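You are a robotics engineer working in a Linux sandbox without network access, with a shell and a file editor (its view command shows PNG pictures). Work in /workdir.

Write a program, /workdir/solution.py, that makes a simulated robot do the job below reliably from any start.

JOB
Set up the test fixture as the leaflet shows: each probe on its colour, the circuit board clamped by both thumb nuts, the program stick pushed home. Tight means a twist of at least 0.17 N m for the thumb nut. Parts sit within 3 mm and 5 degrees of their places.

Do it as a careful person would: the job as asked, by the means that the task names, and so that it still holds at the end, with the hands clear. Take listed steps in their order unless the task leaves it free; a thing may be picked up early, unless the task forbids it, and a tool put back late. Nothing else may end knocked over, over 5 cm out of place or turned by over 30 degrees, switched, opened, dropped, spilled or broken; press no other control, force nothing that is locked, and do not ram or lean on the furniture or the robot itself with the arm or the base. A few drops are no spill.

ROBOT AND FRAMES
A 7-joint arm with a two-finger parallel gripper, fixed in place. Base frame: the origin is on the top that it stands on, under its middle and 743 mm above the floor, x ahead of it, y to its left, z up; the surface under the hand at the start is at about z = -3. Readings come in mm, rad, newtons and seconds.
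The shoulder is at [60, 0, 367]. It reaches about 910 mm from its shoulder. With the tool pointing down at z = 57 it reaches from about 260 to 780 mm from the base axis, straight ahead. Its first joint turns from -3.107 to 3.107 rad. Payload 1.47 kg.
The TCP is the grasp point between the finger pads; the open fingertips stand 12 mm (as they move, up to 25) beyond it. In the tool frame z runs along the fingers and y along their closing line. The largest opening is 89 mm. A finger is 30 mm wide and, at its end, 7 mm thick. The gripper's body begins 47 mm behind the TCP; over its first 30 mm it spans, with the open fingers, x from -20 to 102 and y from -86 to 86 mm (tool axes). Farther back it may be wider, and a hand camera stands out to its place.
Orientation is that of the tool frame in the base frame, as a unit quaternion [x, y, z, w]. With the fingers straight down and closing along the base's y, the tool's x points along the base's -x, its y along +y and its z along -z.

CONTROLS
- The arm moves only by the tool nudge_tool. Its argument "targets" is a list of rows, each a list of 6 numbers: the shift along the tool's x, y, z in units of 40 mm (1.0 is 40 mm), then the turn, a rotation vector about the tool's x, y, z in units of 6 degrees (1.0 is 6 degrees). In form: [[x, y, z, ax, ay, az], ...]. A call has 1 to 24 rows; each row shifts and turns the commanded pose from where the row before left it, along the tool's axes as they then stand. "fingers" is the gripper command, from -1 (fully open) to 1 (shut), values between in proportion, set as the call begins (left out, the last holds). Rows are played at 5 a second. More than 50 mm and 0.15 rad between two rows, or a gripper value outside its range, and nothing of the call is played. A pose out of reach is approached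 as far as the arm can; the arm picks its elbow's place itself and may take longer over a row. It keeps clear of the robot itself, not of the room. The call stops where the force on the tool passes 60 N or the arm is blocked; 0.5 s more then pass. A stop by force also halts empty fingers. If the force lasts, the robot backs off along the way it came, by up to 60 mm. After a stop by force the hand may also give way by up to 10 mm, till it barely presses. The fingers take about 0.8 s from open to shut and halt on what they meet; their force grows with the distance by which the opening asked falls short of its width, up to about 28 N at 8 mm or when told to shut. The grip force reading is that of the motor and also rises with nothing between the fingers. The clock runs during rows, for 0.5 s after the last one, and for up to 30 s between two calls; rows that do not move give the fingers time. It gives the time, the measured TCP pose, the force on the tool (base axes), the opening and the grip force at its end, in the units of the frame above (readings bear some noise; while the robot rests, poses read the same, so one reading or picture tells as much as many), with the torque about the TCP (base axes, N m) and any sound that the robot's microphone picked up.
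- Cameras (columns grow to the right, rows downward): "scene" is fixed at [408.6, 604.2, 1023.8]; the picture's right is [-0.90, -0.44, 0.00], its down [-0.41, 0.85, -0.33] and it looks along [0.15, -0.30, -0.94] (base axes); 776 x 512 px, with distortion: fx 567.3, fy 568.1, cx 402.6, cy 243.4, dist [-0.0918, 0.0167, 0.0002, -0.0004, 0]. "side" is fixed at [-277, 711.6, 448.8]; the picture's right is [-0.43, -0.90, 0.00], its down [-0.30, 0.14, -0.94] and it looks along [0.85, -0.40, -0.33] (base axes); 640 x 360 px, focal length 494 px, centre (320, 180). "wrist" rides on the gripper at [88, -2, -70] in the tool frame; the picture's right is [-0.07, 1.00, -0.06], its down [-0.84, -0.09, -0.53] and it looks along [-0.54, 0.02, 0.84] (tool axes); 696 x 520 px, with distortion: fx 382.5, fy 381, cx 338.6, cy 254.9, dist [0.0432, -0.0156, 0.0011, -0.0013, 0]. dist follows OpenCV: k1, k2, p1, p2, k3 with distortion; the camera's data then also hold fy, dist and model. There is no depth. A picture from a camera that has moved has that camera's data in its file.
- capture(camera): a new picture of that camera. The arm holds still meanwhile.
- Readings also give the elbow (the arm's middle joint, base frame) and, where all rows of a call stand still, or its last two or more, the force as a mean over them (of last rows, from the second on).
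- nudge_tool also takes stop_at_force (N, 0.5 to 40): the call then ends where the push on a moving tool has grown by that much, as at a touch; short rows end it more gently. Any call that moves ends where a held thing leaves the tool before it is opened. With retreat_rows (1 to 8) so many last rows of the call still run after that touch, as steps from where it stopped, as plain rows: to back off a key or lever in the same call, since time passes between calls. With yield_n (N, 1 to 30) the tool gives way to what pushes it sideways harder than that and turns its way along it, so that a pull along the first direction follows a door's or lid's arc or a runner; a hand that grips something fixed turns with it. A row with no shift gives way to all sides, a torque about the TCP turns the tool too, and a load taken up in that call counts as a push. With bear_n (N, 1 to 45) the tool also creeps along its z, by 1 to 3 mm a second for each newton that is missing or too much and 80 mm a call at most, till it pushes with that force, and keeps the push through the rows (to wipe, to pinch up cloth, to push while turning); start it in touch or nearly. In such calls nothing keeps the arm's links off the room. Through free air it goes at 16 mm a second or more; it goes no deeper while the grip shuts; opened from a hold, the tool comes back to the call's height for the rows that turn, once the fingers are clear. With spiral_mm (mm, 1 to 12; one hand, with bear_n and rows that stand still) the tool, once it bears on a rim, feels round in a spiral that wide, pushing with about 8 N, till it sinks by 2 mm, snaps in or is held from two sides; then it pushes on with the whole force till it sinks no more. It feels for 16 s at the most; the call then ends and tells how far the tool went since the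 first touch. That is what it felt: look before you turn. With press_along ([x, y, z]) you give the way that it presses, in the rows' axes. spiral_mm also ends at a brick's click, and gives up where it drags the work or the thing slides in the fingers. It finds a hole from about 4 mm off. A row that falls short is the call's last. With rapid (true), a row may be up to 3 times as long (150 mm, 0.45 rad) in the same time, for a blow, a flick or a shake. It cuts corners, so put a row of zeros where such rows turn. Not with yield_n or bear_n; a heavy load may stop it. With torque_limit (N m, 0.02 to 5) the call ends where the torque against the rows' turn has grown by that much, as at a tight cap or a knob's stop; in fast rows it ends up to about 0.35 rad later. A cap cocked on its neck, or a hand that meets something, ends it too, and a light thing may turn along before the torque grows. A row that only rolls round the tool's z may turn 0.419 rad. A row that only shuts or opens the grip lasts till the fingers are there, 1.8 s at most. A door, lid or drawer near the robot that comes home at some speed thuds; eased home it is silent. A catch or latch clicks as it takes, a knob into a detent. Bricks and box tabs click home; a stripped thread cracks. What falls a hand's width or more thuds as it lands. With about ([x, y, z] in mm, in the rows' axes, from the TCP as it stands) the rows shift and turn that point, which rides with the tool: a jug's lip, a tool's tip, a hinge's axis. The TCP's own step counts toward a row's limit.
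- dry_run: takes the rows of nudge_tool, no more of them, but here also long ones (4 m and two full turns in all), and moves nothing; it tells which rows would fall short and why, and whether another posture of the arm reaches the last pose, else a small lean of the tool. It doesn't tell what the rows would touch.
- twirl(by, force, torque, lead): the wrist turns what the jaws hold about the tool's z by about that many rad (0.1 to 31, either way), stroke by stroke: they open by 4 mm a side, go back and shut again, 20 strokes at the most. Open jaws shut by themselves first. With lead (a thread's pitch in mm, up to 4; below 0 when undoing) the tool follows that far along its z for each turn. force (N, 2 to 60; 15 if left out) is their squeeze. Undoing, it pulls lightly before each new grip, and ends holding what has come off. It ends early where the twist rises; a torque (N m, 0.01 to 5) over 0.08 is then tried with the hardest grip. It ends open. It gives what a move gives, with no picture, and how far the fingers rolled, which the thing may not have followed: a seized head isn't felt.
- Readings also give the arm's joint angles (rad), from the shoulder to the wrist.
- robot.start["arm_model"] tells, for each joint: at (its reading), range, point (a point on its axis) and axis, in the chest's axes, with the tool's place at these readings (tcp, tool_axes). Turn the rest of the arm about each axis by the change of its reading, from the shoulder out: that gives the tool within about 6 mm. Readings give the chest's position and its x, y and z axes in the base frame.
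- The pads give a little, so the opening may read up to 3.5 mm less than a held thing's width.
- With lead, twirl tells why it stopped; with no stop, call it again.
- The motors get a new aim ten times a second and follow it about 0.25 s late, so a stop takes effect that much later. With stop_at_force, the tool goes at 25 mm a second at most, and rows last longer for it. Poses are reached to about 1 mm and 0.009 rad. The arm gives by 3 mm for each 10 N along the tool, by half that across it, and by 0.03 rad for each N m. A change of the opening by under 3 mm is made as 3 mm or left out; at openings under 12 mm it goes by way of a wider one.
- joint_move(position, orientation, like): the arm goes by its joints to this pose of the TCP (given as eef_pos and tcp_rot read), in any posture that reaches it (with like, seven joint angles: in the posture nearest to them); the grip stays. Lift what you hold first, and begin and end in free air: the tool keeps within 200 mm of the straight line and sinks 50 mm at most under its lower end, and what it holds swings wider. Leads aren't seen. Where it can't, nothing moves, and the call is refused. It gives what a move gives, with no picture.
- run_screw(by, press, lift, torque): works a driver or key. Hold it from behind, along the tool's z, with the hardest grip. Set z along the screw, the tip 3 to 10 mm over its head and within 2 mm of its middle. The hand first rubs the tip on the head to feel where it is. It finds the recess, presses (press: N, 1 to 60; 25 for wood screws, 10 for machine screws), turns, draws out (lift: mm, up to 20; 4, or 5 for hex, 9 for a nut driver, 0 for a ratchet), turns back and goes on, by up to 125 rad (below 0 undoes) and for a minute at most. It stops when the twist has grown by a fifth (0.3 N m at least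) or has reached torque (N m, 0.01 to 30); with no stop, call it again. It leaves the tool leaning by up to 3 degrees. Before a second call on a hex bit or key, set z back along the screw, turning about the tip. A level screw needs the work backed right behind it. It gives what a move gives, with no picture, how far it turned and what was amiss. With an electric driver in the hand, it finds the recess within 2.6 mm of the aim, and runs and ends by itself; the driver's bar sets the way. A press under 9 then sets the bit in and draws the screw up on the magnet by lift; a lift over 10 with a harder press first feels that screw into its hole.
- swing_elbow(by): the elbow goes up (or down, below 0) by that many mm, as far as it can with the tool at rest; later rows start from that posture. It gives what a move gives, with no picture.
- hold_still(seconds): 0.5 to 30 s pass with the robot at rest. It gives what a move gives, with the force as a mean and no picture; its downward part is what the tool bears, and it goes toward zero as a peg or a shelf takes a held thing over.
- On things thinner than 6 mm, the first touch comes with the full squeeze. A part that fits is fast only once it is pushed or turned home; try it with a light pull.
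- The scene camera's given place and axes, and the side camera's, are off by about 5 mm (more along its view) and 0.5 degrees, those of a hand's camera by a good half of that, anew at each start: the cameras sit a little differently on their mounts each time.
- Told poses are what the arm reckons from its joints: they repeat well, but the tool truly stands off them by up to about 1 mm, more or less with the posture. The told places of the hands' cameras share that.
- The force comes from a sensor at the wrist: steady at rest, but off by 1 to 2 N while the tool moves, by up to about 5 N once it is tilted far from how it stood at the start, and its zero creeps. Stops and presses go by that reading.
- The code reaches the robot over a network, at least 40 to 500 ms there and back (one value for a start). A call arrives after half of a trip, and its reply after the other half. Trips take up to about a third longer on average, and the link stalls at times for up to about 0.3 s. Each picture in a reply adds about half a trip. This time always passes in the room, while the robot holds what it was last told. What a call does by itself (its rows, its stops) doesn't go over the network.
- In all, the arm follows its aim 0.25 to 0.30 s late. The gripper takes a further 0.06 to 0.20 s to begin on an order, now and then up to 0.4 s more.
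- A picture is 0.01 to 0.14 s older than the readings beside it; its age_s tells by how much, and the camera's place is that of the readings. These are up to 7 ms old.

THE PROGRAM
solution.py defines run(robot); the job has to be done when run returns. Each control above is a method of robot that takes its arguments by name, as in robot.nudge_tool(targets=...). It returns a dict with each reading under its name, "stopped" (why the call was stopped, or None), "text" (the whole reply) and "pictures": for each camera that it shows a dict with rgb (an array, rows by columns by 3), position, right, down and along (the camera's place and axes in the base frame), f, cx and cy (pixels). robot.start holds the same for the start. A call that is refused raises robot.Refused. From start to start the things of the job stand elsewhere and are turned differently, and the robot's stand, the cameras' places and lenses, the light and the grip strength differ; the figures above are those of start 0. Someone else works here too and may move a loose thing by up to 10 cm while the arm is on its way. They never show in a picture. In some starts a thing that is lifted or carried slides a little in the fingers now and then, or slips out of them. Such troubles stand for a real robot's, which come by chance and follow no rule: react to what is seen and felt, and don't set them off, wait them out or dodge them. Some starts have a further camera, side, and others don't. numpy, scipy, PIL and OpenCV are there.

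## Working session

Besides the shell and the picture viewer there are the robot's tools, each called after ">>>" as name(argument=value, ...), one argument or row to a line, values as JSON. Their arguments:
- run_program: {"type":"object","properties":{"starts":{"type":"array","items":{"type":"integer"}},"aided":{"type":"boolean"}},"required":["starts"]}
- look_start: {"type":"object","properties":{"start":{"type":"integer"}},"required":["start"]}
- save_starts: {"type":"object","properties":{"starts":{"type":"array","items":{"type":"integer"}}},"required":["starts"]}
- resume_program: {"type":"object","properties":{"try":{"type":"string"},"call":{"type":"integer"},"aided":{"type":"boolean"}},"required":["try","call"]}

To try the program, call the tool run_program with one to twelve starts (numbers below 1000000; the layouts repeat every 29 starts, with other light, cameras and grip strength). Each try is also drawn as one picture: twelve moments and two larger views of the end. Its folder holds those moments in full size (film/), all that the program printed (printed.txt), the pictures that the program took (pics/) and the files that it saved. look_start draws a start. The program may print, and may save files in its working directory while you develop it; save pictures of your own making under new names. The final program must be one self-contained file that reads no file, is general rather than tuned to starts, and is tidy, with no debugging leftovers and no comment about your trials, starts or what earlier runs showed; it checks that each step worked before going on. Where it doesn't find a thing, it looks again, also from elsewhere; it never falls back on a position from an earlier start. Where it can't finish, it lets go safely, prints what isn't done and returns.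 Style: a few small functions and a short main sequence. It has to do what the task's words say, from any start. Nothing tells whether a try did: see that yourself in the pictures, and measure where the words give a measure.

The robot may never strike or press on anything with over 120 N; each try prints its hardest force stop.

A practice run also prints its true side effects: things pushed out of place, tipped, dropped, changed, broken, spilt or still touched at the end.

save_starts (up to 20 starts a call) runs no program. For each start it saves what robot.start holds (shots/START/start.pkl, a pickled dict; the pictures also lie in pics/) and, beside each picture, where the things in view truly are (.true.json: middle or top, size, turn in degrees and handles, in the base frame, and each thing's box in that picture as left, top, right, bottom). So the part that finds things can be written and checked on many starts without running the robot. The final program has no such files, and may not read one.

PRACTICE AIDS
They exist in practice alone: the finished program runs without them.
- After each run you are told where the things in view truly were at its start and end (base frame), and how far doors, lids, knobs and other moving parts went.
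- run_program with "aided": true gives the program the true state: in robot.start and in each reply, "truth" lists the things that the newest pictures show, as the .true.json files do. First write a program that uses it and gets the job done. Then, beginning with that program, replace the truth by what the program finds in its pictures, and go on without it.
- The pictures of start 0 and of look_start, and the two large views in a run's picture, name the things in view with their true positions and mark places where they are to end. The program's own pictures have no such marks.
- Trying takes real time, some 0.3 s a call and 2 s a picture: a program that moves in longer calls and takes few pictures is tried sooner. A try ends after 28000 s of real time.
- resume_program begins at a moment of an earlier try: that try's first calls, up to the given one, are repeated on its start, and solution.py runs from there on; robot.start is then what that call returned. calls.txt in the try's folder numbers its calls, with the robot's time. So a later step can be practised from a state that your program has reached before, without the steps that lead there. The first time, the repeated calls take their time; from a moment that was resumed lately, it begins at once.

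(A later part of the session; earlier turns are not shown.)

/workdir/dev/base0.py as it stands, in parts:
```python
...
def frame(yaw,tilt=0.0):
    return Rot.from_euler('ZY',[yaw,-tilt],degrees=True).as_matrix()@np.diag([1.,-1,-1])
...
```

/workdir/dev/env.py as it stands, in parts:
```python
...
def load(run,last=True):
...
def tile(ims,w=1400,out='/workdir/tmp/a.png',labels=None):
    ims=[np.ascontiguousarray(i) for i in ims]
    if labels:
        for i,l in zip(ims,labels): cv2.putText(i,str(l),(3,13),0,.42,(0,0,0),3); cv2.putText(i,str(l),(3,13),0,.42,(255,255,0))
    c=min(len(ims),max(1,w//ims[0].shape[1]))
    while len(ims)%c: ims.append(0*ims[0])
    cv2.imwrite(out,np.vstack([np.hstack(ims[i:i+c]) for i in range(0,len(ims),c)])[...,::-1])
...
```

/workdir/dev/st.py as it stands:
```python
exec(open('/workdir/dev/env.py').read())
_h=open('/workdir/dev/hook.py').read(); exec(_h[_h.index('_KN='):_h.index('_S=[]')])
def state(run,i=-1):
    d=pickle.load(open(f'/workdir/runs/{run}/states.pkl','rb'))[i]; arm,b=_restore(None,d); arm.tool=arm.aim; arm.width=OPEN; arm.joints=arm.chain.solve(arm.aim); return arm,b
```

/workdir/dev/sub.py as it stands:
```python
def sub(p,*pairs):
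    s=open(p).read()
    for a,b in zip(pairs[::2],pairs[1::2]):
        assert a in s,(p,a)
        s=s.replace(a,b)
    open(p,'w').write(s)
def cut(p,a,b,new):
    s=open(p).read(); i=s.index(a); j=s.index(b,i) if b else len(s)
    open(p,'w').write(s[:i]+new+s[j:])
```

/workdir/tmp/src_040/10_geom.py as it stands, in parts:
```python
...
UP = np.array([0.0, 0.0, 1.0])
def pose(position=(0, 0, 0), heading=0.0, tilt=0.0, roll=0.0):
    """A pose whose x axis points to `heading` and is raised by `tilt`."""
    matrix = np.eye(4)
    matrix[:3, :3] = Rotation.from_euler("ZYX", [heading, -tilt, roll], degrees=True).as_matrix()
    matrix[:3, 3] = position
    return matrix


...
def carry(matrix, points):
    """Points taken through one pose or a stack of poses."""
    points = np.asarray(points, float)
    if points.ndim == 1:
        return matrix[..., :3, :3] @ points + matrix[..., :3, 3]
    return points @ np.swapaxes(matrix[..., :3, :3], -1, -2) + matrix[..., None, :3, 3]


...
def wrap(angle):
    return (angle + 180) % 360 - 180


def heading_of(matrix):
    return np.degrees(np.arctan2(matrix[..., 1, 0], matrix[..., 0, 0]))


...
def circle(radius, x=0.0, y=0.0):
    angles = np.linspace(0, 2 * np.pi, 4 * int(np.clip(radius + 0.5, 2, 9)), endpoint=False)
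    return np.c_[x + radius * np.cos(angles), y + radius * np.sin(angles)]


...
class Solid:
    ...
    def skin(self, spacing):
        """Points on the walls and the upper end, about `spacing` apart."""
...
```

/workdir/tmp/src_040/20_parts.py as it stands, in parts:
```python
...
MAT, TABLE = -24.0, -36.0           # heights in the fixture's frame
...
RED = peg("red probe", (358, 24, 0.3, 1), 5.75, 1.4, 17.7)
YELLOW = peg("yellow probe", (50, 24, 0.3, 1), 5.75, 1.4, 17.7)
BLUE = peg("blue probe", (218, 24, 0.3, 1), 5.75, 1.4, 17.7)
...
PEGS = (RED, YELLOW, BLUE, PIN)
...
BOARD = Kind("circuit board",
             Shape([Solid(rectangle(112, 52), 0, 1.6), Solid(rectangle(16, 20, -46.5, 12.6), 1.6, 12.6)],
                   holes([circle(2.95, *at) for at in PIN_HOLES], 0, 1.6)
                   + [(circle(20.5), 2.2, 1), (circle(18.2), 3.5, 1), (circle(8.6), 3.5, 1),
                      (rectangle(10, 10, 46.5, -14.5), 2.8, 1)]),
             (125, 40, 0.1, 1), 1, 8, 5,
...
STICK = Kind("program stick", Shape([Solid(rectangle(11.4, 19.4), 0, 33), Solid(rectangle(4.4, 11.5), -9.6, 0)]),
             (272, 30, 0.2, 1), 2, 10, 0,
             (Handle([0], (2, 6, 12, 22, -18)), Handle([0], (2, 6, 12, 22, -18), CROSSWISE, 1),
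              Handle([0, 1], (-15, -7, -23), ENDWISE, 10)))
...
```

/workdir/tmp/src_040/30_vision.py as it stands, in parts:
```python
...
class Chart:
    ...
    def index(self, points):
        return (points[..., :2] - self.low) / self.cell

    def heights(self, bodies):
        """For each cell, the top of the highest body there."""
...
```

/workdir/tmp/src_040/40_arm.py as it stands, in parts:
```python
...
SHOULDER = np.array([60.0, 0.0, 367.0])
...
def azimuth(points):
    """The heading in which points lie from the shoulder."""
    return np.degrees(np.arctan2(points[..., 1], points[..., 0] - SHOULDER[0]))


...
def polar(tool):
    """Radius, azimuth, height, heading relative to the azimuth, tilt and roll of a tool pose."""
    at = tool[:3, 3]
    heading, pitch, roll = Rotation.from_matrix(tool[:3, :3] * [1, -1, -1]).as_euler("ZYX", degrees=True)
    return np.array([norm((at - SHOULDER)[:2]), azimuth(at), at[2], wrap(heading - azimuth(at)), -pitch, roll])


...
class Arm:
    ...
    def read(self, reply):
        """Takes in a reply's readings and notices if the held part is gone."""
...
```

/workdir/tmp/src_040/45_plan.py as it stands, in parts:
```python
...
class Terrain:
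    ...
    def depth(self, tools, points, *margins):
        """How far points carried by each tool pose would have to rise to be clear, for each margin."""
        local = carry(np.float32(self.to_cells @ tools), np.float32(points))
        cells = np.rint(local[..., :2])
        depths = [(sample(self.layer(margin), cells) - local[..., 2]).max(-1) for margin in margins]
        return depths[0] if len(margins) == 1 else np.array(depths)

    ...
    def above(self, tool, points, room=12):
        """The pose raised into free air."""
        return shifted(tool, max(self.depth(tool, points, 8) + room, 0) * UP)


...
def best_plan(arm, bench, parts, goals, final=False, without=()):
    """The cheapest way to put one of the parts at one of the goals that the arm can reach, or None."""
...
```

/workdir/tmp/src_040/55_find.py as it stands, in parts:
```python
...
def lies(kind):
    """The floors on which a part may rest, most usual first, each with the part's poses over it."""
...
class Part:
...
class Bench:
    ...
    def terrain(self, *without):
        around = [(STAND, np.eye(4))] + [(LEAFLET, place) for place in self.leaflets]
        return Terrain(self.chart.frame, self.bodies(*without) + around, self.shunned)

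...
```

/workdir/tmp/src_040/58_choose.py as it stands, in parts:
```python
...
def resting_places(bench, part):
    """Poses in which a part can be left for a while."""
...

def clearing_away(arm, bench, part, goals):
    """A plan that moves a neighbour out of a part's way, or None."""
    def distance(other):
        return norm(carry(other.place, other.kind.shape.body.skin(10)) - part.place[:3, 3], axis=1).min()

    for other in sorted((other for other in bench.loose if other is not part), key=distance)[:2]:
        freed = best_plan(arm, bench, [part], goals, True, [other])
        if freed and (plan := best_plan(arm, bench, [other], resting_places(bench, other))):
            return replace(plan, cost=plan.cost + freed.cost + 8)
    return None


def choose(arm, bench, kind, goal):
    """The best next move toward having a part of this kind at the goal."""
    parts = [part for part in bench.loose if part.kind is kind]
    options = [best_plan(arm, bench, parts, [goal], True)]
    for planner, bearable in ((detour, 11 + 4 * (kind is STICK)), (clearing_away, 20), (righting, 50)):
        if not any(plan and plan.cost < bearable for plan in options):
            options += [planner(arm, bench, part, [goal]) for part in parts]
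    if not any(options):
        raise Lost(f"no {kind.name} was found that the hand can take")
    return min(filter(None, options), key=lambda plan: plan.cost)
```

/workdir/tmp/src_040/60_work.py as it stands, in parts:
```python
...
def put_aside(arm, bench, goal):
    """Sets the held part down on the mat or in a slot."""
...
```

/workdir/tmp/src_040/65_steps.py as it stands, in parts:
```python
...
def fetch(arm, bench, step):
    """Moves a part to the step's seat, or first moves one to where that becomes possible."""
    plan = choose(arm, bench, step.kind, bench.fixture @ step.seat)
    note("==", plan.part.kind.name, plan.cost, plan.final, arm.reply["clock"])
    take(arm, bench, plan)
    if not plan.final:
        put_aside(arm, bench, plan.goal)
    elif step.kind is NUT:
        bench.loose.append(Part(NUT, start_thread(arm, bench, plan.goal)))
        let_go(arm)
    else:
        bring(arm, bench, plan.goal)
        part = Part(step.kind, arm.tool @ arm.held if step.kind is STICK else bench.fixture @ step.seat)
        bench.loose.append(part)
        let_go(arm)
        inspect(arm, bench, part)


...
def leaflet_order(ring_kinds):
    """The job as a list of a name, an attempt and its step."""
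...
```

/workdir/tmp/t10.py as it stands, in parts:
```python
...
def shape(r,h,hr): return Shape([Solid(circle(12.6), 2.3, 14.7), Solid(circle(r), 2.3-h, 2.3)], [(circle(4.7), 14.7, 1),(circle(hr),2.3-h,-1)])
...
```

```bash
cd /workdir && cat > dev/rings.py <<'E'
# the last picture of each run that shows all six rings (with probes, pins and sleeves in), cropped
import sys,glob,json,cv2,numpy as np
ims=[]
for a in sys.argv[2:]:
    s,x,y,z,h=a.split(','); c=np.array([float(x),float(y),float(z)-16]); h=np.radians(float(h))
    ex,ey=np.array([np.cos(h),np.sin(h),0]),np.array([-np.sin(h),np.cos(h),0]); C=[]
    for j in sorted(glob.glob(f'runs/{sys.argv[1]}_start{s}/pics/*_wrist.json'),key=lambda f:int(f.split('/')[-1].split('_')[0])):
        d=json.load(open(j)); R=np.array([d['right'],d['down'],d['along']])
        P=lambda p:(lambda l:l[...,:2]/l[...,2:]*d['f']+[d['cx'],d['cy']])((p-d['position'])@R.T)
        q=P(np.array([c+u*ex+v*ey for u,v in((-85,42),(85,42),(85,-42),(-85,-42))]))
        if ((c-d['position'])@R.T)[2]<60: continue
        im=cv2.imread(j[:-4]+'png'); W=cv2.warpPerspective(im,cv2.getPerspectiveTransform(q.astype('f'),np.float32([[0,0],[425,0],[425,210],[0,210]])),(425,210))
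        H,S,V=cv2.split(cv2.cvtColor(W[45:165,120:305],cv2.COLOR_BGR2HSV))
        ye=((abs(H.astype(int)-25)<9)&(S>130)).sum(); bl=((abs(H.astype(int)-110)<12)&(S>110)).sum()
        if 1500<ye<6000 and 1500<bl<6000 and (W.max(2)<25).mean()<.05: C.append((j,W))
    j,W=C[-1]; W=(255*(W/255)**.75).astype('u1'); cv2.putText(W,s,(3,14),0,.5,(255,255,255),2); ims.append(W)
while len(ims)%3: ims.append(0*ims[0])
cv2.imwrite('tmp/a.png',np.vstack([np.hstack(ims[i:i+3]) for i in range(0,len(ims),3)]))
E
python dev/rings.py 040 1025,485,27,47,177 1026,523,8,49,-178 1027,478,230,48,-137 1028,471,80,52,180 1029,481,9,43,174 1030,476,47,48,175 1031,481,45,45,179 1032,491,60,48,-178 1033,505,70,49,-175 1034,493,96,50,-176
```

```text
(no output)
```

View /workdir/tmp/a.png

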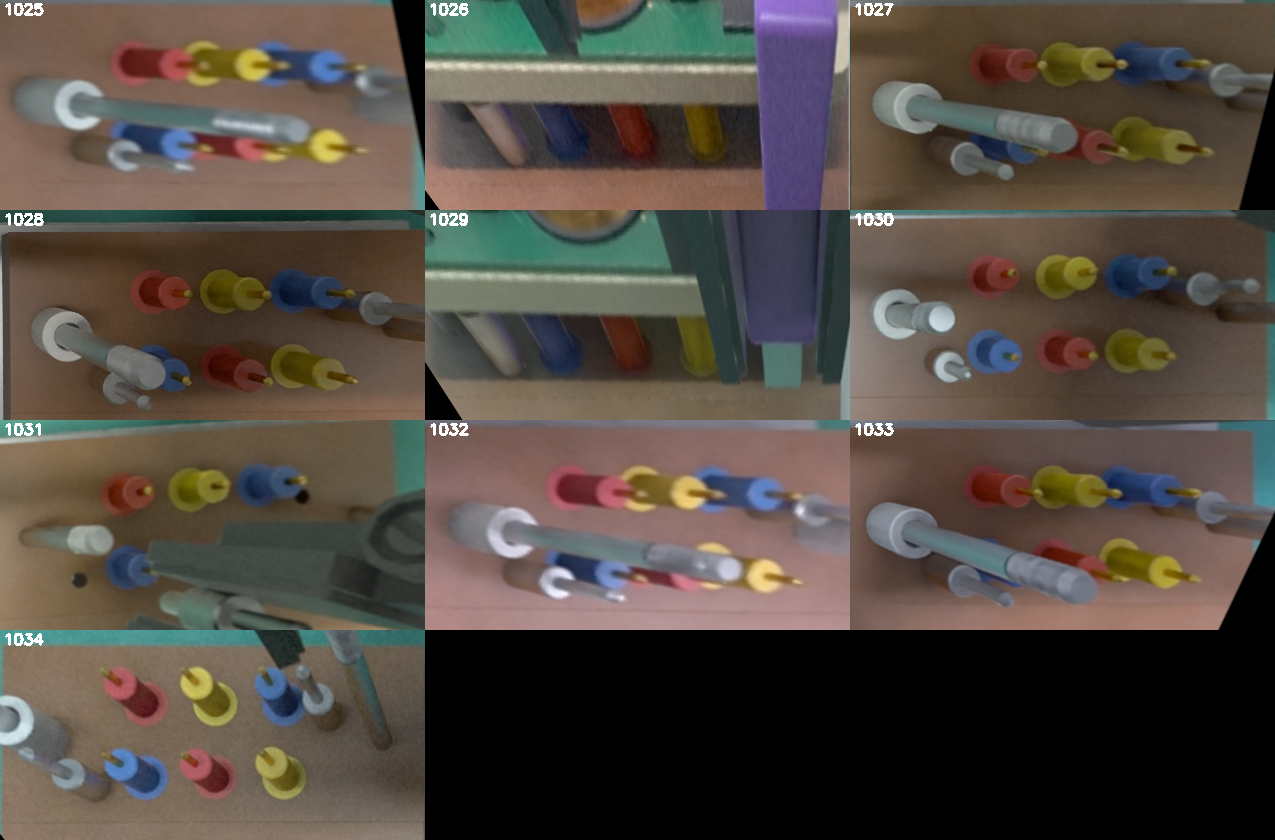

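>>> run_program(
  starts=[1035,1036,1037,1038,1039,1040,1041,1042,1043],
)

```text
start 1035: the program ran to its end; ended at 1512 s after 906 calls; force stops 0; side effects: none; picture: runs/041_start1035/film.png
truly, at the start (base frame, mm): red probe middle [838.0, 212.0, 26.0], turned 3.0 degrees; yellow probe middle [747.0, 204.0, 26.0], turned 56.0 degrees; blue probe middle [793.0, 208.0, 26.0], turned 49.0 degrees; blue probe middle [751.0, 155.0, 26.0], turned 66.0 degrees; red probe middle [842.0, 162.0, 26.0], turned 52.0 degrees; yellow probe middle [796.0, 158.0, 26.0], turned -157.0 degrees; locating pin middle [701.0, 201.0, 30.0], turned -29.0 degrees; locating pin middle [705.0, 151.0, 30.0], turned 14.0 degrees; spacer sleeve middle [533.0, -54.0, 15.0], turned -162.0 degrees; spacer sleeve middle [554.0, 215.0, 15.0], turned -89.0 degrees; carrier plate middle [783.0, 23.0, 23.0], turned 36.0 degrees; circuit board middle [317.0, -13.0, 27.0], turned 180.0 degrees; clamp bridge middle [316.0, 46.0, 21.0], turned -6.0 degrees; thumb nut middle [509.0, 218.0, 16.0], turned 73.0 degrees; thumb nut middle [342.0, 207.0, 16.0], turned 12.0 degrees; program stick middle [295.0, 103.0, 14.0], turned 70.0 degrees
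truly, at the end (base frame, mm): red probe middle [547.0, 29.0, 36.0], turned 2.0 degrees; yellow probe middle [549.0, -1.0, 36.0], turned -90.0 degrees; blue probe middle [575.0, 31.0, 36.0], turned 39.0 degrees; blue probe middle [521.0, -3.0, 36.0], turned 73.0 degrees; red probe middle [577.0, 2.0, 36.0], turned 42.0 degrees; yellow probe middle [519.0, 26.0, 36.0], turned 55.0 degrees; locating pin middle [594.0, 37.0, 40.0], turned 29.0 degrees; locating pin middle [503.0, 1.0, 40.0], turned 55.0 degrees; spacer sleeve middle [480.0, 8.0, 39.0], turned -68.0 degrees; spacer sleeve middle [615.0, 20.0, 39.0], turned -127.0 degrees; carrier plate middle [547.0, 13.0, 48.0], turned -175.0 degrees; circuit board middle [548.0, 13.0, 57.0], turned -175.0 degrees; clamp bridge middle [549.0, 14.0, 66.0], turned 5.0 degrees; thumb nut middle [480.0, 8.0, 86.0], turned 17.0 degrees; thumb nut middle [616.0, 20.0, 86.0], turned 54.0 degrees; program stick middle [482.0, 62.0, 45.0], turned 6.0 degrees
Setback: the clamp bridge slipped out of the fingers
The fixture is set up.

start 1036: the program ran to its end; ended at 1340 s after 850 calls; force stops 0; side effects: none; picture: runs/041_start1036/film.png
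truly, at the start (base frame, mm): red probe middle [617.0, -442.0, 21.0], turned 150.0 degrees; yellow probe middle [685.0, -437.0, 21.0], turned 167.0 degrees; blue probe middle [652.0, -405.0, 21.0], turned -134.0 degrees; blue probe middle [584.0, -410.0, 21.0], turned 153.0 degrees; red probe middle [718.0, -469.0, 21.0], turned 77.0 degrees; yellow probe middle [683.0, -505.0, 21.0], turned -178.0 degrees; locating pin middle [618.0, -374.0, 25.0], turned 136.0 degrees; locating pin middle [650.0, -473.0, 25.0], turned 0.0 degrees; spacer sleeve middle [507.0, -165.0, -1.0], turned 160.0 degrees; spacer sleeve middle [371.0, -167.0, 11.0], turned 162.0 degrees; carrier plate middle [537.0, -554.0, 18.0], turned 162.0 degrees; circuit board middle [194.0, -237.0, 22.0], turned -114.0 degrees; clamp bridge middle [194.0, -327.0, 17.0], turned 136.0 degrees; thumb nut middle [459.0, -253.0, 11.0], turned -51.0 degrees; thumb nut middle [418.0, -190.0, 11.0], turned 104.0 degrees; program stick middle [433.0, -142.0, 10.0], turned 14.0 degrees
truly, at the end (base frame, mm): red probe middle [384.0, -408.0, 31.0], turned 136.0 degrees; yellow probe middle [365.0, -387.0, 31.0], turned 12.0 degrees; blue probe middle [406.0, -387.0, 31.0], turned -129.0 degrees; blue probe middle [347.0, -366.0, 31.0], turned 37.0 degrees; red probe middle [388.0, -367.0, 31.0], turned 72.0 degrees; yellow probe middle [369.0, -346.0, 31.0], turned 20.0 degrees; locating pin middle [422.0, -400.0, 35.0], turned 101.0 degrees; locating pin middle [339.0, -348.0, 35.0], turned -22.0 degrees; spacer sleeve middle [332.0, -326.0, 35.0], turned 75.0 degrees; spacer sleeve middle [422.0, -428.0, 35.0], turned 115.0 degrees; carrier plate middle [377.0, -376.0, 44.0], turned 132.0 degrees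; circuit board middle [194.0, -238.0, 22.0], turned -114.0 degrees; clamp bridge middle [246.0, -302.0, 17.0], turned 120.0 degrees; thumb nut middle [460.0, -253.0, 11.0], turned -51.0 degrees; thumb nut middle [418.0, -191.0, 11.0], turned 104.0 degrees; program stick middle [434.0, -142.0, 10.0], turned 14.0 degrees
Not done: fit a circuit board, fit a clamp bridge, fit a thumb nut, fit a thumb nut, tighten the thumb nuts, push the program stick home

start 1037: the program ran to its end; ended at 1541 s after 999 calls; force stops 0; side effects: none; picture: runs/041_start1037/film.png
truly, at the start (base frame, mm): red probe middle [688.0, 324.0, 29.0], turned 163.0 degrees; yellow probe middle [734.0, 325.0, 29.0], turned -74.0 degrees; blue probe middle [782.0, 254.0, 29.0], turned 35.0 degrees; blue probe middle [734.0, 275.0, 29.0], turned -40.0 degrees; red probe middle [642.0, 273.0, 29.0], turned -145.0 degrees; yellow probe middle [642.0, 323.0, 29.0], turned -74.0 degrees; locating pin middle [693.0, 250.0, 31.0], turned 54.0 degrees; locating pin middle [780.0, 325.0, 33.0], turned -172.0 degrees; spacer sleeve middle [449.0, 39.0, 8.0], turned 177.0 degrees; spacer sleeve middle [305.0, 193.0, 19.0], turned 111.0 degrees; carrier plate middle [714.0, 136.0, 26.0], turned -158.0 degrees; circuit board middle [261.0, 114.0, 30.0], turned 168.0 degrees; clamp bridge middle [354.0, 264.0, 25.0], turned -93.0 degrees; thumb nut middle [423.0, 332.0, 19.0], turned 167.0 degrees; thumb nut middle [276.0, 334.0, 19.0], turned 22.0 degrees; program stick middle [241.0, 302.0, 36.0], turned -174.0 degrees
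truly, at the end (base frame, mm): red probe middle [477.0, 162.0, 39.0], turned 153.0 degrees; yellow probe middle [449.0, 161.0, 39.0], turned 47.0 degrees; blue probe middle [505.0, 163.0, 39.0], turned 35.0 degrees; blue probe middle [450.0, 131.0, 39.0], turned -50.0 degrees; red probe middle [506.0, 132.0, 39.0], turned -152.0 degrees; yellow probe middle [478.0, 132.0, 39.0], turned -64.0 degrees; locating pin middle [525.0, 167.0, 43.0], turned 106.0 degrees; locating pin middle [432.0, 137.0, 43.0], turned -31.0 degrees; spacer sleeve middle [410.0, 146.0, 43.0], turned 24.0 degrees; spacer sleeve middle [546.0, 148.0, 43.0], turned 58.0 degrees; carrier plate middle [478.0, 147.0, 52.0], turned -179.0 degrees; circuit board middle [477.0, 146.0, 61.0], turned -179.0 degrees; clamp bridge middle [479.0, 147.0, 69.0], turned -179.0 degrees; thumb nut middle [546.0, 148.0, 90.0], turned -166.0 degrees; thumb nut middle [410.0, 146.0, 89.0], turned 4.0 degrees; program stick middle [415.0, 199.0, 48.0], turned -179.0 degrees
Setback: the spacer sleeve lies otherwise than planned for
Setback: no spacer sleeve was found that the hand can take
The fixture is set up.

start 1038: the program ran to its end; ended at 1746 s after 927 calls; force stops 0; side effects: none; picture: runs/041_start1038/film.png
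truly, at the start (base frame, mm): red probe middle [729.0, 256.0, 27.0], turned -100.0 degrees; yellow probe middle [730.0, 306.0, 27.0], turned 179.0 degrees; blue probe middle [613.0, 308.0, 25.0], turned 168.0 degrees; blue probe middle [638.0, 236.0, 27.0], turned -164.0 degrees; red probe middle [683.0, 257.0, 27.0], turned -46.0 degrees; yellow probe middle [684.0, 307.0, 27.0], turned 55.0 degrees; locating pin middle [775.0, 255.0, 32.0], turned -128.0 degrees; locating pin middle [776.0, 305.0, 32.0], turned -147.0 degrees; spacer sleeve middle [468.0, 293.0, 17.0], turned 130.0 degrees; spacer sleeve middle [465.0, 341.0, 17.0], turned 45.0 degrees; carrier plate middle [699.0, 119.0, 25.0], turned 32.0 degrees; circuit board middle [233.0, 121.0, 28.0], turned 179.0 degrees; clamp bridge middle [236.0, 195.0, 23.0], turned -8.0 degrees; thumb nut middle [411.0, 305.0, 18.0], turned -133.0 degrees; thumb nut middle [380.0, 346.0, 18.0], turned 123.0 degrees; program stick middle [338.0, 164.0, 16.0], turned -42.0 degrees
truly, at the end (base frame, mm): red probe middle [470.0, 153.0, 37.0], turned -102.0 degrees; yellow probe middle [442.0, 154.0, 37.0], turned -50.0 degrees; blue probe middle [497.0, 153.0, 37.0], turned 161.0 degrees; blue probe middle [441.0, 124.0, 37.0], turned -163.0 degrees; red probe middle [497.0, 123.0, 37.0], turned -47.0 degrees; yellow probe middle [469.0, 124.0, 37.0], turned 65.0 degrees; locating pin middle [517.0, 157.0, 42.0], turned 91.0 degrees; locating pin middle [423.0, 130.0, 42.0], turned -3.0 degrees; spacer sleeve middle [401.0, 139.0, 41.0], turned 80.0 degrees; spacer sleeve middle [538.0, 137.0, 41.0], turned -12.0 degrees; carrier plate middle [469.0, 138.0, 50.0], turned 179.0 degrees; circuit board middle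 [469.0, 138.0, 59.0], turned 179.0 degrees; clamp bridge middle [470.0, 138.0, 67.0], turned -1.0 degrees; thumb nut middle [401.0, 139.0, 88.0], turned -119.0 degrees; thumb nut middle [537.0, 137.0, 88.0], turned -178.0 degrees; program stick middle [408.0, 192.0, 47.0], turned -1.0 degrees
Setback: there is no clear way for the arm
The fixture is set up.

start 1039: the program ran to its end; ended at 1357 s after 893 calls; force stops 0; side effects: none; picture: runs/041_start1039/film.png
truly, at the start (base frame, mm): red probe middle [2.0, -449.0, 25.0], turned 171.0 degrees; yellow probe middle [139.0, -465.0, 25.0], turned -55.0 degrees; blue probe middle [48.0, -454.0, 25.0], turned 56.0 degrees; blue probe middle [99.0, -410.0, 25.0], turned -7.0 degrees; red probe middle [8.0, -399.0, 25.0], turned -7.0 degrees; yellow probe middle [54.0, -404.0, 25.0], turned -7.0 degrees; locating pin middle [93.0, -459.0, 29.0], turned -30.0 degrees; locating pin middle [145.0, -415.0, 29.0], turned -7.0 degrees; spacer sleeve middle [470.0, -534.0, 14.0], turned 115.0 degrees; spacer sleeve middle [285.0, -503.0, 14.0], turned -168.0 degrees; carrier plate middle [96.0, -269.0, 22.0], turned -12.0 degrees; circuit board middle [560.0, -318.0, 26.0], turned -7.0 degrees; clamp bridge middle [550.0, -407.0, 20.0], turned -162.0 degrees; thumb nut middle [339.0, -491.0, 15.0], turned 159.0 degrees; thumb nut middle [420.0, -526.0, 15.0], turned 74.0 degrees; program stick middle [447.0, -473.0, 13.0], turned -127.0 degrees
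truly, at the end (base frame, mm): red probe middle [296.0, -292.0, 35.0], turned -120.0 degrees; yellow probe middle [348.0, -329.0, 35.0], turned 28.0 degrees; blue probe middle [292.0, -322.0, 35.0], turned 176.0 degrees; blue probe middle [352.0, -299.0, 35.0], turned 91.0 degrees; red probe middle [320.0, -325.0, 35.0], turned 35.0 degrees; yellow probe middle [324.0, -296.0, 35.0], turned 122.0 degrees; locating pin middle [272.0, -324.0, 39.0], turned -61.0 degrees; locating pin middle [369.0, -307.0, 39.0], turned 53.0 degrees; spacer sleeve middle [389.0, -318.0, 38.0], turned 134.0 degrees; spacer sleeve middle [255.0, -303.0, 38.0], turned -160.0 degrees; carrier plate middle [322.0, -310.0, 48.0], turned -6.0 degrees; circuit board middle [322.0, -310.0, 56.0], turned -6.0 degrees; clamp bridge middle [323.0, -310.0, 65.0], turned 174.0 degrees; thumb nut middle [255.0, -303.0, 85.0], turned -78.0 degrees; thumb nut middle [390.0, -318.0, 85.0], turned 124.0 degrees; program stick middle [378.0, -370.0, 44.0], turned 173.0 degrees
Setback: the yellow probe slipped out of the fingers
The fixture is set up.

start 1040: the program ran to its end; ended at 1404 s after 921 calls; force stops 0; side effects: none; picture: runs/041_start1040/film.png
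truly, at the start (base frame, mm): red probe middle [737.0, 176.0, 20.0], turned -175.0 degrees; yellow probe middle [691.0, 176.0, 20.0], turned -42.0 degrees; blue probe middle [644.0, 225.0, 20.0], turned 96.0 degrees; blue probe middle [783.0, 177.0, 20.0], turned 162.0 degrees; red probe middle [690.0, 226.0, 20.0], turned 167.0 degrees; yellow probe middle [726.0, 251.0, 18.0], turned -65.0 degrees; locating pin middle [782.0, 227.0, 24.0], turned -41.0 degrees; locating pin middle [645.0, 175.0, 24.0], turned -2.0 degrees; spacer sleeve middle [565.0, 244.0, 9.0], turned -63.0 degrees; spacer sleeve middle [403.0, -31.0, 9.0], turned 104.0 degrees; carrier plate middle [716.0, 35.0, 17.0], turned 150.0 degrees; circuit board middle [241.0, 34.0, 21.0], turned -1.0 degrees; clamp bridge middle [238.0, 131.0, 15.0], turned 7.0 degrees; thumb nut middle [365.0, 259.0, 10.0], turned 163.0 degrees; thumb nut middle [336.0, 183.0, 10.0], turned 27.0 degrees; program stick middle [284.0, 195.0, 8.0], turned 138.0 degrees
truly, at the end (base frame, mm): red probe middle [475.0, 63.0, 30.0], turned -177.0 degrees; yellow probe middle [475.0, 32.0, 30.0], turned -14.0 degrees; blue probe middle [448.0, 32.0, 30.0], turned 106.0 degrees; blue probe middle [503.0, 62.0, 30.0], turned 172.0 degrees; red probe middle [503.0, 33.0, 30.0], turned 125.0 degrees; yellow probe middle [447.0, 62.0, 30.0], turned -87.0 degrees; locating pin middle [429.0, 37.0, 34.0], turned -76.0 degrees; locating pin middle [523.0, 67.0, 34.0], turned 50.0 degrees; spacer sleeve middle [543.0, 48.0, 33.0], turned -105.0 degrees; spacer sleeve middle [407.0, 46.0, 33.0], turned 93.0 degrees; carrier plate middle [475.0, 47.0, 43.0], turned -179.0 degrees; circuit board middle [475.0, 46.0, 51.0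], turned -179.0 degrees; clamp bridge middle [475.0, 47.0, 60.0], turned 1.0 degrees; thumb nut middle [543.0, 48.0, 80.0], turned -112.0 degrees; thumb nut middle [407.0, 46.0, 80.0], turned 66.0 degrees; program stick middle [412.0, 100.0, 39.0], turned 1.0 degrees
Setback: the program stick slipped out of the fingers
The fixture is set up.

start 1041: the program ran to its end; ended at 1706 s after 987 calls; force stops 0; side effects: none; picture: runs/041_start1041/film.png
truly, at the start (base frame, mm): red probe middle [720.0, 216.0, 24.0], turned 89.0 degrees; yellow probe middle [766.0, 266.0, 24.0], turned -93.0 degrees; blue probe middle [674.0, 266.0, 24.0], turned 176.0 degrees; blue probe middle [749.0, 194.0, 24.0], turned 31.0 degrees; red probe middle [720.0, 266.0, 24.0], turned -60.0 degrees; yellow probe middle [674.0, 216.0, 24.0], turned -108.0 degrees; locating pin middle [812.0, 216.0, 28.0], turned 42.0 degrees; locating pin middle [812.0, 266.0, 28.0], turned 152.0 degrees; spacer sleeve middle [476.0, -15.0, 3.0], turned -172.0 degrees; spacer sleeve middle [359.0, 61.0, 14.0], turned 122.0 degrees; carrier plate middle [746.0, 84.0, 21.0], turned -21.0 degrees; circuit board middle [273.0, 70.0, 25.0], turned -180.0 degrees; clamp bridge middle [268.0, 151.0, 20.0], turned 166.0 degrees; thumb nut middle [400.0, 298.0, 14.0], turned -58.0 degrees; thumb nut middle [336.0, 234.0, 14.0], turned 48.0 degrees; program stick middle [312.0, 297.0, 13.0], turned 126.0 degrees
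truly, at the end (base frame, mm): red probe middle [533.0, 76.0, 34.0], turned 86.0 degrees; yellow probe middle [476.0, 105.0, 34.0], turned -114.0 degrees; blue probe middle [476.0, 75.0, 34.0], turned -115.0 degrees; blue probe middle [532.0, 106.0, 34.0], turned 32.0 degrees; red probe middle [505.0, 105.0, 34.0], turned -48.0 degrees; yellow probe middle [504.0, 75.0, 34.0], turned -89.0 degrees; locating pin middle [458.0, 81.0, 38.0], turned -180.0 degrees; locating pin middle [552.0, 109.0, 38.0], turned 93.0 degrees; spacer sleeve middle [437.0, 90.0, 38.0], turned -137.0 degrees; spacer sleeve middle [572.0, 90.0, 38.0], turned 112.0 degrees; carrier plate middle [504.0, 90.0, 47.0], turned 180.0 degrees; circuit board middle [504.0, 90.0, 56.0], turned 180.0 degrees; clamp bridge middle [504.0, 90.0, 64.0], turned -180.0 degrees; thumb nut middle [437.0, 90.0, 84.0], turned -38.0 degrees; thumb nut middle [573.0, 90.0, 85.0], turned 135.0 degrees; program stick middle [443.0, 143.0, 43.0], turned -1.0 degrees
Setback: the spacer sleeve is not where it was seen
The fixture is set up.

start 1042: the program ran to its end; ended at 1492 s after 873 calls; force stops 0; side effects: none; picture: runs/041_start1042/film.png
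truly, at the start (base frame, mm): red probe middle [760.0, 298.0, 25.0], turned -100.0 degrees; yellow probe middle [714.0, 295.0, 25.0], turned -85.0 degrees; blue probe middle [622.0, 288.0, 25.0], turned -44.0 degrees; blue probe middle [672.0, 242.0, 25.0], turned -176.0 degrees; red probe middle [668.0, 291.0, 25.0], turned 99.0 degrees; yellow probe middle [717.0, 245.0, 25.0], turned 39.0 degrees; locating pin middle [626.0, 238.0, 30.0], turned 87.0 degrees; locating pin middle [763.0, 248.0, 30.0], turned 30.0 degrees; spacer sleeve middle [510.0, 281.0, 15.0], turned -100.0 degrees; spacer sleeve middle [283.0, 257.0, 15.0], turned 177.0 degrees; carrier plate middle [702.0, 113.0, 23.0], turned -164.0 degrees; circuit board middle [236.0, 65.0, 26.0], turned -176.0 degrees; clamp bridge middle [261.0, 159.0, 21.0], turned 3.0 degrees; thumb nut middle [400.0, 302.0, 16.0], turned -149.0 degrees; thumb nut middle [265.0, 290.0, 16.0], turned 29.0 degrees; program stick middle [228.0, 205.0, 14.0], turned -148.0 degrees
truly, at the end (base frame, mm): red probe middle [467.0, 119.0, 35.0], turned -112.0 degrees; yellow probe middle [439.0, 117.0, 35.0], turned -105.0 degrees; blue probe middle [441.0, 87.0, 35.0], turned -35.0 degrees; blue probe middle [495.0, 121.0, 35.0], turned -173.0 degrees; red probe middle [497.0, 91.0, 35.0], turned 88.0 degrees; yellow probe middle [469.0, 89.0, 35.0], turned 58.0 degrees; locating pin middle [515.0, 126.0, 40.0], turned 140.0 degrees; locating pin middle [423.0, 92.0, 40.0], turned -150.0 degrees; spacer sleeve middle [536.0, 108.0, 39.0], turned -150.0 degrees; spacer sleeve middle [400.0, 100.0, 39.0], turned 35.0 degrees; carrier plate middle [468.0, 104.0, 48.0], turned -177.0 degrees; circuit board middle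 [468.0, 104.0, 57.0], turned -177.0 degrees; clamp bridge middle [469.0, 104.0, 65.0], turned 3.0 degrees; thumb nut middle [400.0, 100.0, 86.0], turned -125.0 degrees; thumb nut middle [536.0, 108.0, 86.0], turned 107.0 degrees; program stick middle [403.0, 153.0, 45.0], turned 3.0 degrees
Setback: there is no clear way for the arm
Setback: there is no clear way for the arm
The fixture is set up.

start 1043: the program ran to its end; ended at 1555 s after 946 calls; force stops 0; side effects: none; picture: runs/041_start1043/film.png
truly, at the start (base frame, mm): red probe middle [691.0, 144.0, 28.0], turned 165.0 degrees; yellow probe middle [777.0, 225.0, 26.0], turned -161.0 degrees; blue probe middle [828.0, 151.0, 28.0], turned -178.0 degrees; blue probe middle [736.0, 146.0, 28.0], turned -177.0 degrees; red probe middle [734.0, 196.0, 28.0], turned -35.0 degrees; yellow probe middle [688.0, 194.0, 28.0], turned 117.0 degrees; locating pin middle [782.0, 148.0, 32.0], turned 153.0 degrees; locating pin middle [826.0, 201.0, 32.0], turned -86.0 degrees; spacer sleeve middle [298.0, 203.0, 17.0], turned -25.0 degrees; spacer sleeve middle [373.0, 209.0, 17.0], turned 59.0 degrees; carrier plate middle [765.0, 8.0, 25.0], turned -165.0 degrees; circuit board middle [303.0, -30.0, 28.0], turned 19.0 degrees; clamp bridge middle [279.0, 68.0, 23.0], turned 1.0 degrees; thumb nut middle [418.0, 152.0, 18.0], turned -163.0 degrees; thumb nut middle [345.0, 133.0, 18.0], turned 148.0 degrees; program stick middle [301.0, 108.0, 16.0], turned -7.0 degrees
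truly, at the end (base frame, mm): red probe middle [557.0, -2.0, 38.0], turned 152.0 degrees; yellow probe middle [500.0, 25.0, 38.0], turned 47.0 degrees; blue probe middle [555.0, 28.0, 38.0], turned -167.0 degrees; blue probe middle [501.0, -6.0, 37.0], turned -57.0 degrees; red probe middle [528.0, 26.0, 38.0], turned -43.0 degrees; yellow probe middle [529.0, -4.0, 38.0], turned -32.0 degrees; locating pin middle [575.0, 33.0, 42.0], turned 20.0 degrees; locating pin middle [483.0, -1.0, 42.0], turned 60.0 degrees; spacer sleeve middle [460.0, 7.0, 41.0], turned -114.0 degrees; spacer sleeve middle [596.0, 16.0, 41.0], turned 6.0 degrees; carrier plate middle [528.0, 11.0, 50.0], turned -177.0 degrees; circuit board middle [528.0, 11.0, 59.0], turned -176.0 degrees; clamp bridge middle [528.0, 11.0, 67.0], turned 3.0 degrees; thumb nut middle [460.0, 7.0, 88.0], turned -143.0 degrees; thumb nut middle [596.0, 15.0, 88.0], turned -113.0 degrees; program stick middle [463.0, 60.0, 47.0], turned 4.0 degrees
Setback: there is no clear way for the arm
Setback: the clamp bridge slipped out of the fingers
The fixture is set up.
```

View /workdir/runs/041_start1036/film.png

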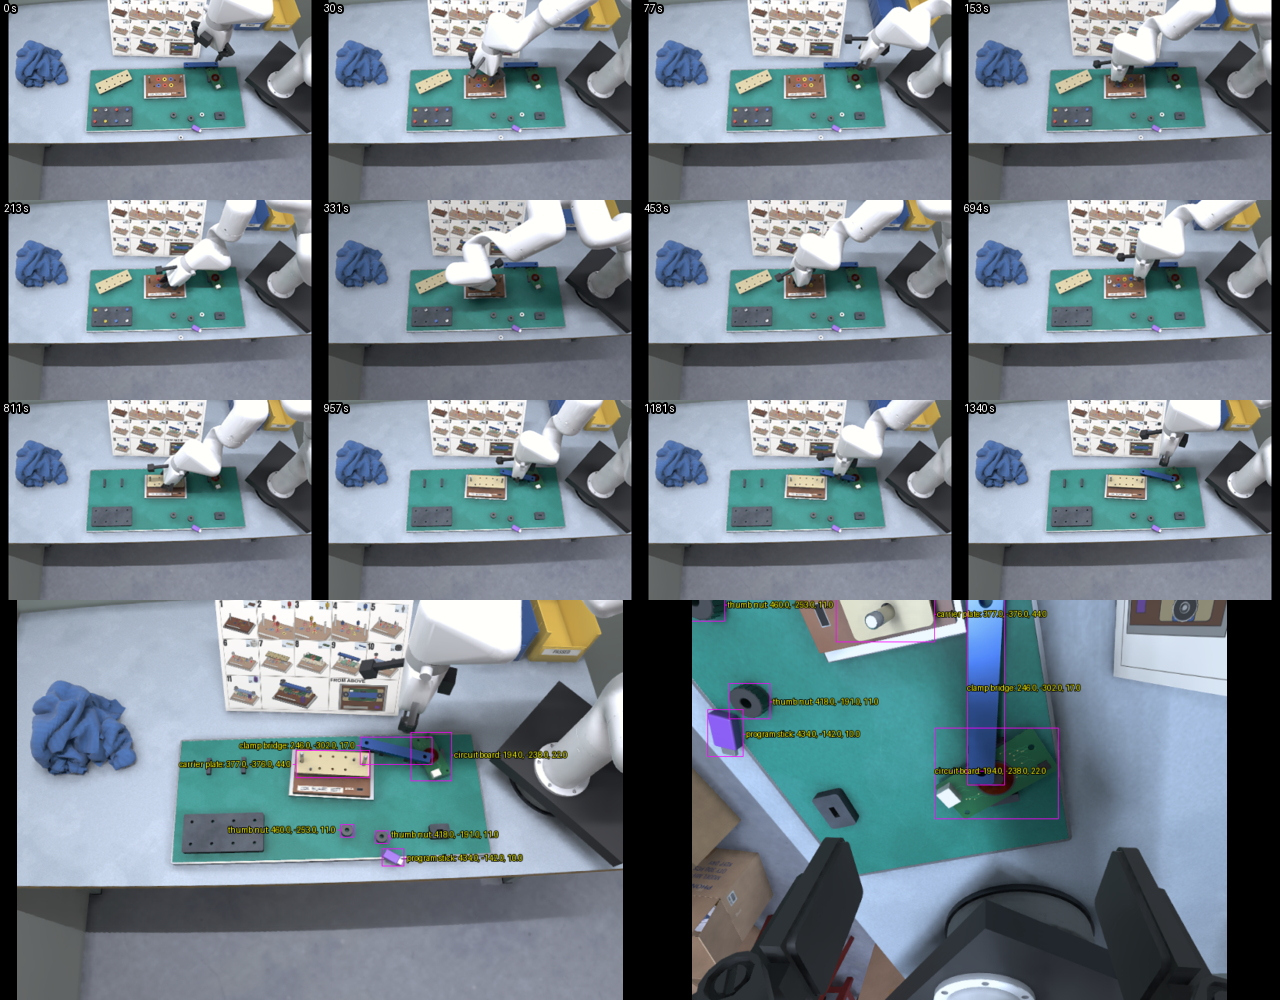

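```bash
cd /workdir; grep '==' runs/039_start21/log.txt | cut -c1-50 | sed -n 11,16p; cat > tmp/t14.py <<'E'
exec(open('/workdir/dev/st.py').read())
for dh in (0,-2,-4):
  arm,bench=state('039_start21',12); kind=BOARD; seat=pose(19*UP); print(dh,heading_of(bench.fixture))
  bench.fixture=bench.fixture@pose(heading=dh)
  for _ in range(4):
        t=time.time()
        d=best_plan(arm,bench,[p for p in bench.loose if p.kind is kind],[bench.fixture@seat],True)
        try: p=choose(arm,bench,kind,bench.fixture@seat)
        except Lost as e: print(e); break
        print('direct',d and round(d.cost,1),p.part.kind.name,round(p.cost,1),p.final,p.width,polar(p.part.place@p.grip).round(),polar(p.goal@p.grip).round(),round(time.time()-t))
        p.part.place=p.goal
        if p.final: break
E
timeout 550 python tmp/t14.py
```

```text
[78] == carrier plate 1.51 True 601.20 | seen (0.1
[84] == clamp bridge 17.81 False 679.10 | seen (0.
[87] == circuit board 9.68 True 715.30 | seen (0 -
[93] == clamp bridge 0.03 True 754.50 | seen (-0.3
[99] == thumb nut 0.22 True 789.10 | seen (0.5 0.3
[107] == thumb nut 3.07 False 981.00 | seen (0.1 0
0 136.41034772316183
direct 29.7 clamp bridge 17.8 False 24.0 [361. -67.  36.  24.  -0.  -0.] [378. -36.  36.   6.  -0.  -0.] 4
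direct 9.7 circuit board 9.7 True 52.0 [302. -67.  38. 134.  10.  -0.] [454. -51.  69.   7.  10.  -0.] 0
-2 136.41034772316183
direct 29.9 clamp bridge 17.8 False 24.0 [361. -67.  36.  24.  -0.  -0.] [370. -59.  36.  -1.  -0.   0.] 3
direct 29.9 clamp bridge 17.7 False 24.0 [362. -59.  36.  -1.  -0.   0.] [362. -59.  36.  -1.  -0.   0.] 4
direct 29.9 clamp bridge 17.7 False 24.0 [362. -59.  36.  -1.  -0.   0.] [362. -59.  36.  -1.  -0.   0.] 4
direct 29.9 clamp bridge 17.7 False 24.0 [362. -59.  36.  -1.  -0.   0.] [362. -59.  36.  -1.  -0.   0.] 4
-4 136.41034772316183
direct 29.9 clamp bridge 17.8 False 24.0 [361. -67.  36.  24.  -0.  -0.] [370. -59.  36.  -1.  -0.   0.] 3
direct 29.9 clamp bridge 17.7 False 24.0 [362. -59.  36.  -1.  -0.   0.] [362. -59.  36.  -1.  -0.   0.] 3
direct 29.9 clamp bridge 17.7 False 24.0 [362. -59.  36.  -1.  -0.   0.] [362. -59.  36.  -1.  -0.   0.] 3
direct 29.9 clamp bridge 17.7 False 24.0 [362. -59.  36.  -1.  -0.   0.] [362. -59.  36.  -1.  -0.   0.] 3
```

```bash
cd /workdir && python - <<'E'
exec(open('/workdir/dev/sub.py').read())
cut('src/58_choose.py','def clearing_away(','def choose(','''def spacing(part, other):
    """The gap between two parts as seen from above."""
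    first, second = (carry(each.place, each.kind.shape.body.skin(8))[:, :2] for each in (part, other))
    return norm(first - second[:, None], axis=2).min()


def clearing_away(arm, bench, part, goals):
    """A plan that moves a neighbour well out of a part's way, or None."""
    neighbours = sorted((other for other in bench.loose if other is not part), key=lambda other: spacing(part, other))
    for other in neighbours[:2]:
        freed = best_plan(arm, bench, [part], goals, True, [other])
        places = [place for place in resting_places(bench, other) if spacing(part, Part(other.kind, place)) > 25]
        if freed and (plan := best_plan(arm, bench, [other], places)):
            return replace(plan, cost=plan.cost + freed.cost + 8)
    return None


''')
sub('src/65_steps.py','''    if not plan.final:
        put_aside(arm, bench, plan.goal)
''','''    if not plan.final:
        bench.shunned.append(plan.part.place @ plan.grip)       # so that no part is moved round in circles
        put_aside(arm, bench, plan.goal)
''')
E
timeout 300 python tmp/t14.py
cat > tmp/fuzz.py <<'E'
exec(open('/workdir/dev/st.py').read())
runs=[r.split('/')[-1] for p in ('039*','025*') for r in sorted(glob.glob('/workdir/runs/'+p))]
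order=leaflet_order([RED,YELLOW,BLUE,BLUE,RED,YELLOW])
def case(seed):
    R=np.random.default_rng(seed); run=runs[R.integers(len(runs))]; k=R.choice([0,3,6,7,8,9,10,10,11,11,12,12,13,14,16,16])
    arm,bench=state(run,k+1); step=order[k][2]; kind=step.kind
    parts=[p for p in bench.loose if p.kind is kind]; part=parts[0]
    for p in parts[1:]: bench.loose.remove(p)
    bench.fixture=bench.fixture@pose([*R.normal(size=2)*3,0],R.normal()*2)
    mover=part if R.random()<.7 else bench.loose[R.integers(len(bench.loose))]
    T=bench.terrain(mover); skin=np.vstack([s.skin(3) for s in mover.kind.shape.solids])
    for _ in range(300):
        L=lies(mover.kind)[1][1]; j=R.integers(len(L)) if R.random()<.4 else 0
        if mover.kind in PEGS: j=1
        if mover.kind is STICK: j=min(j,1)
        at=carry(inv(bench.chart.frame),mover.place[:3,3])[:2]+R.uniform(-90,90,2)
        if abs(at[0])>340 or not -205<at[1]<80: continue
        place=bench.chart.frame@pose([*at,MAT],R.uniform(0,360))@L[j]
        if T.depth(place,skin,1)<1: mover.place=place; break
    return run,arm,bench,step,mover,j
if __name__=='__main__':
  for seed in range(int(sys.argv[1]),int(sys.argv[2])):
    try: run,arm,bench,step,mover,j=case(seed)
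    except IndexError: continue
    t=time.time(); log=[]; res='LOOP'
    for _ in range(6):
        try: p=choose(arm,bench,step.kind,bench.fixture@step.seat)
        except Lost as e: res='LOST'; break
        log.append((p.part.kind.name.split()[-1],round(float(p.cost))))
        if p.final: res='ok'; break
        bench.shunned.append(p.part.place@p.grip); p.part.place=p.goal
    print(seed,res,run,step.kind.name,'moved',mover.kind.name.split()[-1],j,log,round(time.time()-t),flush=True)
E
(OMP_NUM_THREADS=1 timeout 1500 python tmp/fuzz.py 0 400 > tmp/fz0.txt 2>&1 &) ; (OMP_NUM_THREADS=1 timeout 1500 python tmp/fuzz.py 1000 1400 > tmp/fz1.txt 2>&1 &) ; sleep 400; cat tmp/fz?.txt | awk '{print $2}' | sort | uniq -c; grep -v ' ok ' tmp/fz?.txt | head -30
```

```text
0 136.41034772316183
direct 29.7 clamp bridge 17.8 False 24.0 [361. -67.  36.  24.  -0.  -0.] [378. -36.  36.   6.  -0.  -0.] 4
direct 9.7 circuit board 9.7 True 52.0 [302. -67.  38. 134.  10.  -0.] [454. -51.  69.   7.  10.  -0.] 0
-2 136.41034772316183
direct 29.9 clamp bridge 17.8 False 24.0 [361. -67.  36.  24.  -0.  -0.] [378. -36.  36.   6.  -0.  -0.] 3
direct 9.7 circuit board 9.7 True 52.0 [302. -67.  38. 134.  10.  -0.] [454. -51.  69.   5.  10.  -0.] 0
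-4 136.41034772316183
direct 29.9 clamp bridge 17.8 False 24.0 [361. -67.  36.  24.  -0.  -0.] [378. -36.  36.   6.  -0.  -0.] 3
direct 9.7 circuit board 9.7 True 52.0 [302. -67.  38. 134.  10.  -0.] [454. -51.  69.   3.  10.  -0.] 0
      9 LOST
     74 ok
tmp/fz0.txt:3 LOST 025_start27 yellow probe moved probe 1 [] 27
tmp/fz0.txt:19 LOST 025_start21 carrier plate moved plate 0 [] 2
tmp/fz1.txt:1002 LOST 025_start21 carrier plate moved plate 0 [] 3
tmp/fz1.txt:1014 LOST 025_start21 carrier plate moved plate 0 [] 2
tmp/fz1.txt:1019 LOST 039_start65 locating pin moved pin 1 [] 38
tmp/fz1.txt:1022 LOST 025_start49 red probe moved probe 1 [] 27
tmp/fz1.txt:1026 LOST 025_start21 locating pin moved pin 1 [] 35
tmp/fz1.txt:1043 LOST 025_start22 locating pin moved pin 1 [] 37
tmp/fz1.txt:1050 LOST 039_start65 carrier plate moved plate 0 [] 3
```

```bash
cd /workdir && sleep 500; cat tmp/fz?.txt | awk '{print $2}' | sort | uniq -c; cat > tmp/fzv.py <<'E'
import sys; A=sys.argv; exec(open('/workdir/tmp/fuzz.py').read().split("if __name__")[0])
ims=[];lab=[]
for seed in map(int,A[1:]):
    run,arm,bench,step,mover,j=case(seed); part=[p for p in bench.loose if p.kind is step.kind][0]
    l=inv(bench.chart.frame)@part.place
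    print(seed,run,step.kind.name,j,l[:3,3].round(),heading_of(l).round(),'r',norm((part.place[:3,3]-SHOULDER)[:2]).round(),'rel',wrap(heading_of(part.place)-azimuth(part.place[:3,3])).round())
    T=bench.terrain(); H=T.layers[0]; im=cv2.cvtColor(np.clip((H+40)*4,0,255).astype('u1'),cv2.COLOR_GRAY2RGB)
    m=T.chart.heights([(part.kind.shape,part.place)])>TABLE; im[m]=(255,60,60)
    s=T.chart.index(carry(inv(bench.chart.frame),SHOULDER)).astype(int); cv2.circle(im,tuple(s.tolist()),700,(0,255,0),1); cv2.circle(im,tuple(s.tolist()),250,(0,255,0),1)
    ims.append(cv2.resize(im[260:640,300:1100][::-1],None,fx=.43,fy=.43,interpolation=cv2.INTER_AREA)); lab.append(seed)
tile(ims,labels=lab)
E
python tmp/fzv.py $(cat tmp/fz?.txt | grep -v ' ok ' | awk '{print $1}' | head -24)
```

```text
     21 LOST
    199 ok
3 025_start27 yellow probe 1 [-231. -209.  -18.] -119.0 r 705.0 rel 37.0
19 025_start21 carrier plate 0 [-169.   77.  -24.] 155.0 r 679.0 rel -14.0
33 025_start6 carrier plate 0 [-260.  -48.  -24.] 8.0 r 683.0 rel 171.0
43 025_start19 clamp bridge 0 [ 306. -108.  -24.] 100.0 r 218.0 rel -132.0
48 039_start61 carrier plate 0 [-303.  -60.  -24.] 171.0 r 750.0 rel -23.0
67 025_start27 carrier plate 0 [-149.   29.  -24.] -97.0 r 566.0 rel 78.0
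81 039_start21 carrier plate 0 [-306.   58.  -24.] -100.0 r 810.0 rel 88.0
1002 025_start21 carrier plate 0 [-271.  -70.  -24.] 1.0 r 767.0 rel -180.0
1014 025_start21 carrier plate 0 [-151.  -11.  -24.] 86.0 r 649.0 rel -90.0
1019 039_start65 locating pin 1 [-308.  -90.  -18.] 167.0 r 772.0 rel -24.0
1022 025_start49 red probe 1 [-257. -206.  -18.] -161.0 r 768.0 rel 5.0
1026 025_start21 locating pin 1 [-335. -125.  -18.] -95.0 r 834.0 rel 80.0
1043 025_start22 locating pin 1 [-276. -202.  -18.] 14.0 r 776.0 rel 168.0
1050 039_start65 carrier plate 0 [-263.   70.  -24.] 176.0 r 713.0 rel -3.0
1059 025_start22 carrier plate 0 [-192.  -60.  -24.] 175.0 r 644.0 rel -23.0
1081 025_start21 carrier plate 0 [-240.  -56.  -24.] 177.0 r 736.0 rel -3.0
1083 025_start19 carrier plate 0 [-204.   76.  -24.] -176.0 r 643.0 rel 5.0
1095 039_start21 carrier plate 0 [-300.  -52.  -24.] 172.0 r 797.0 rel -7.0
1108 025_start49 carrier plate 0 [-320.   52.  -24.] -167.0 r 812.0 rel 19.0
1118 025_start6 carrier plate 0 [-224.  -57.  -24.] -5.0 r 651.0 rel 156.0
1123 039_start63 carrier plate 0 [-274.   71.  -24.] -178.0 r 759.0 rel 15.0
```

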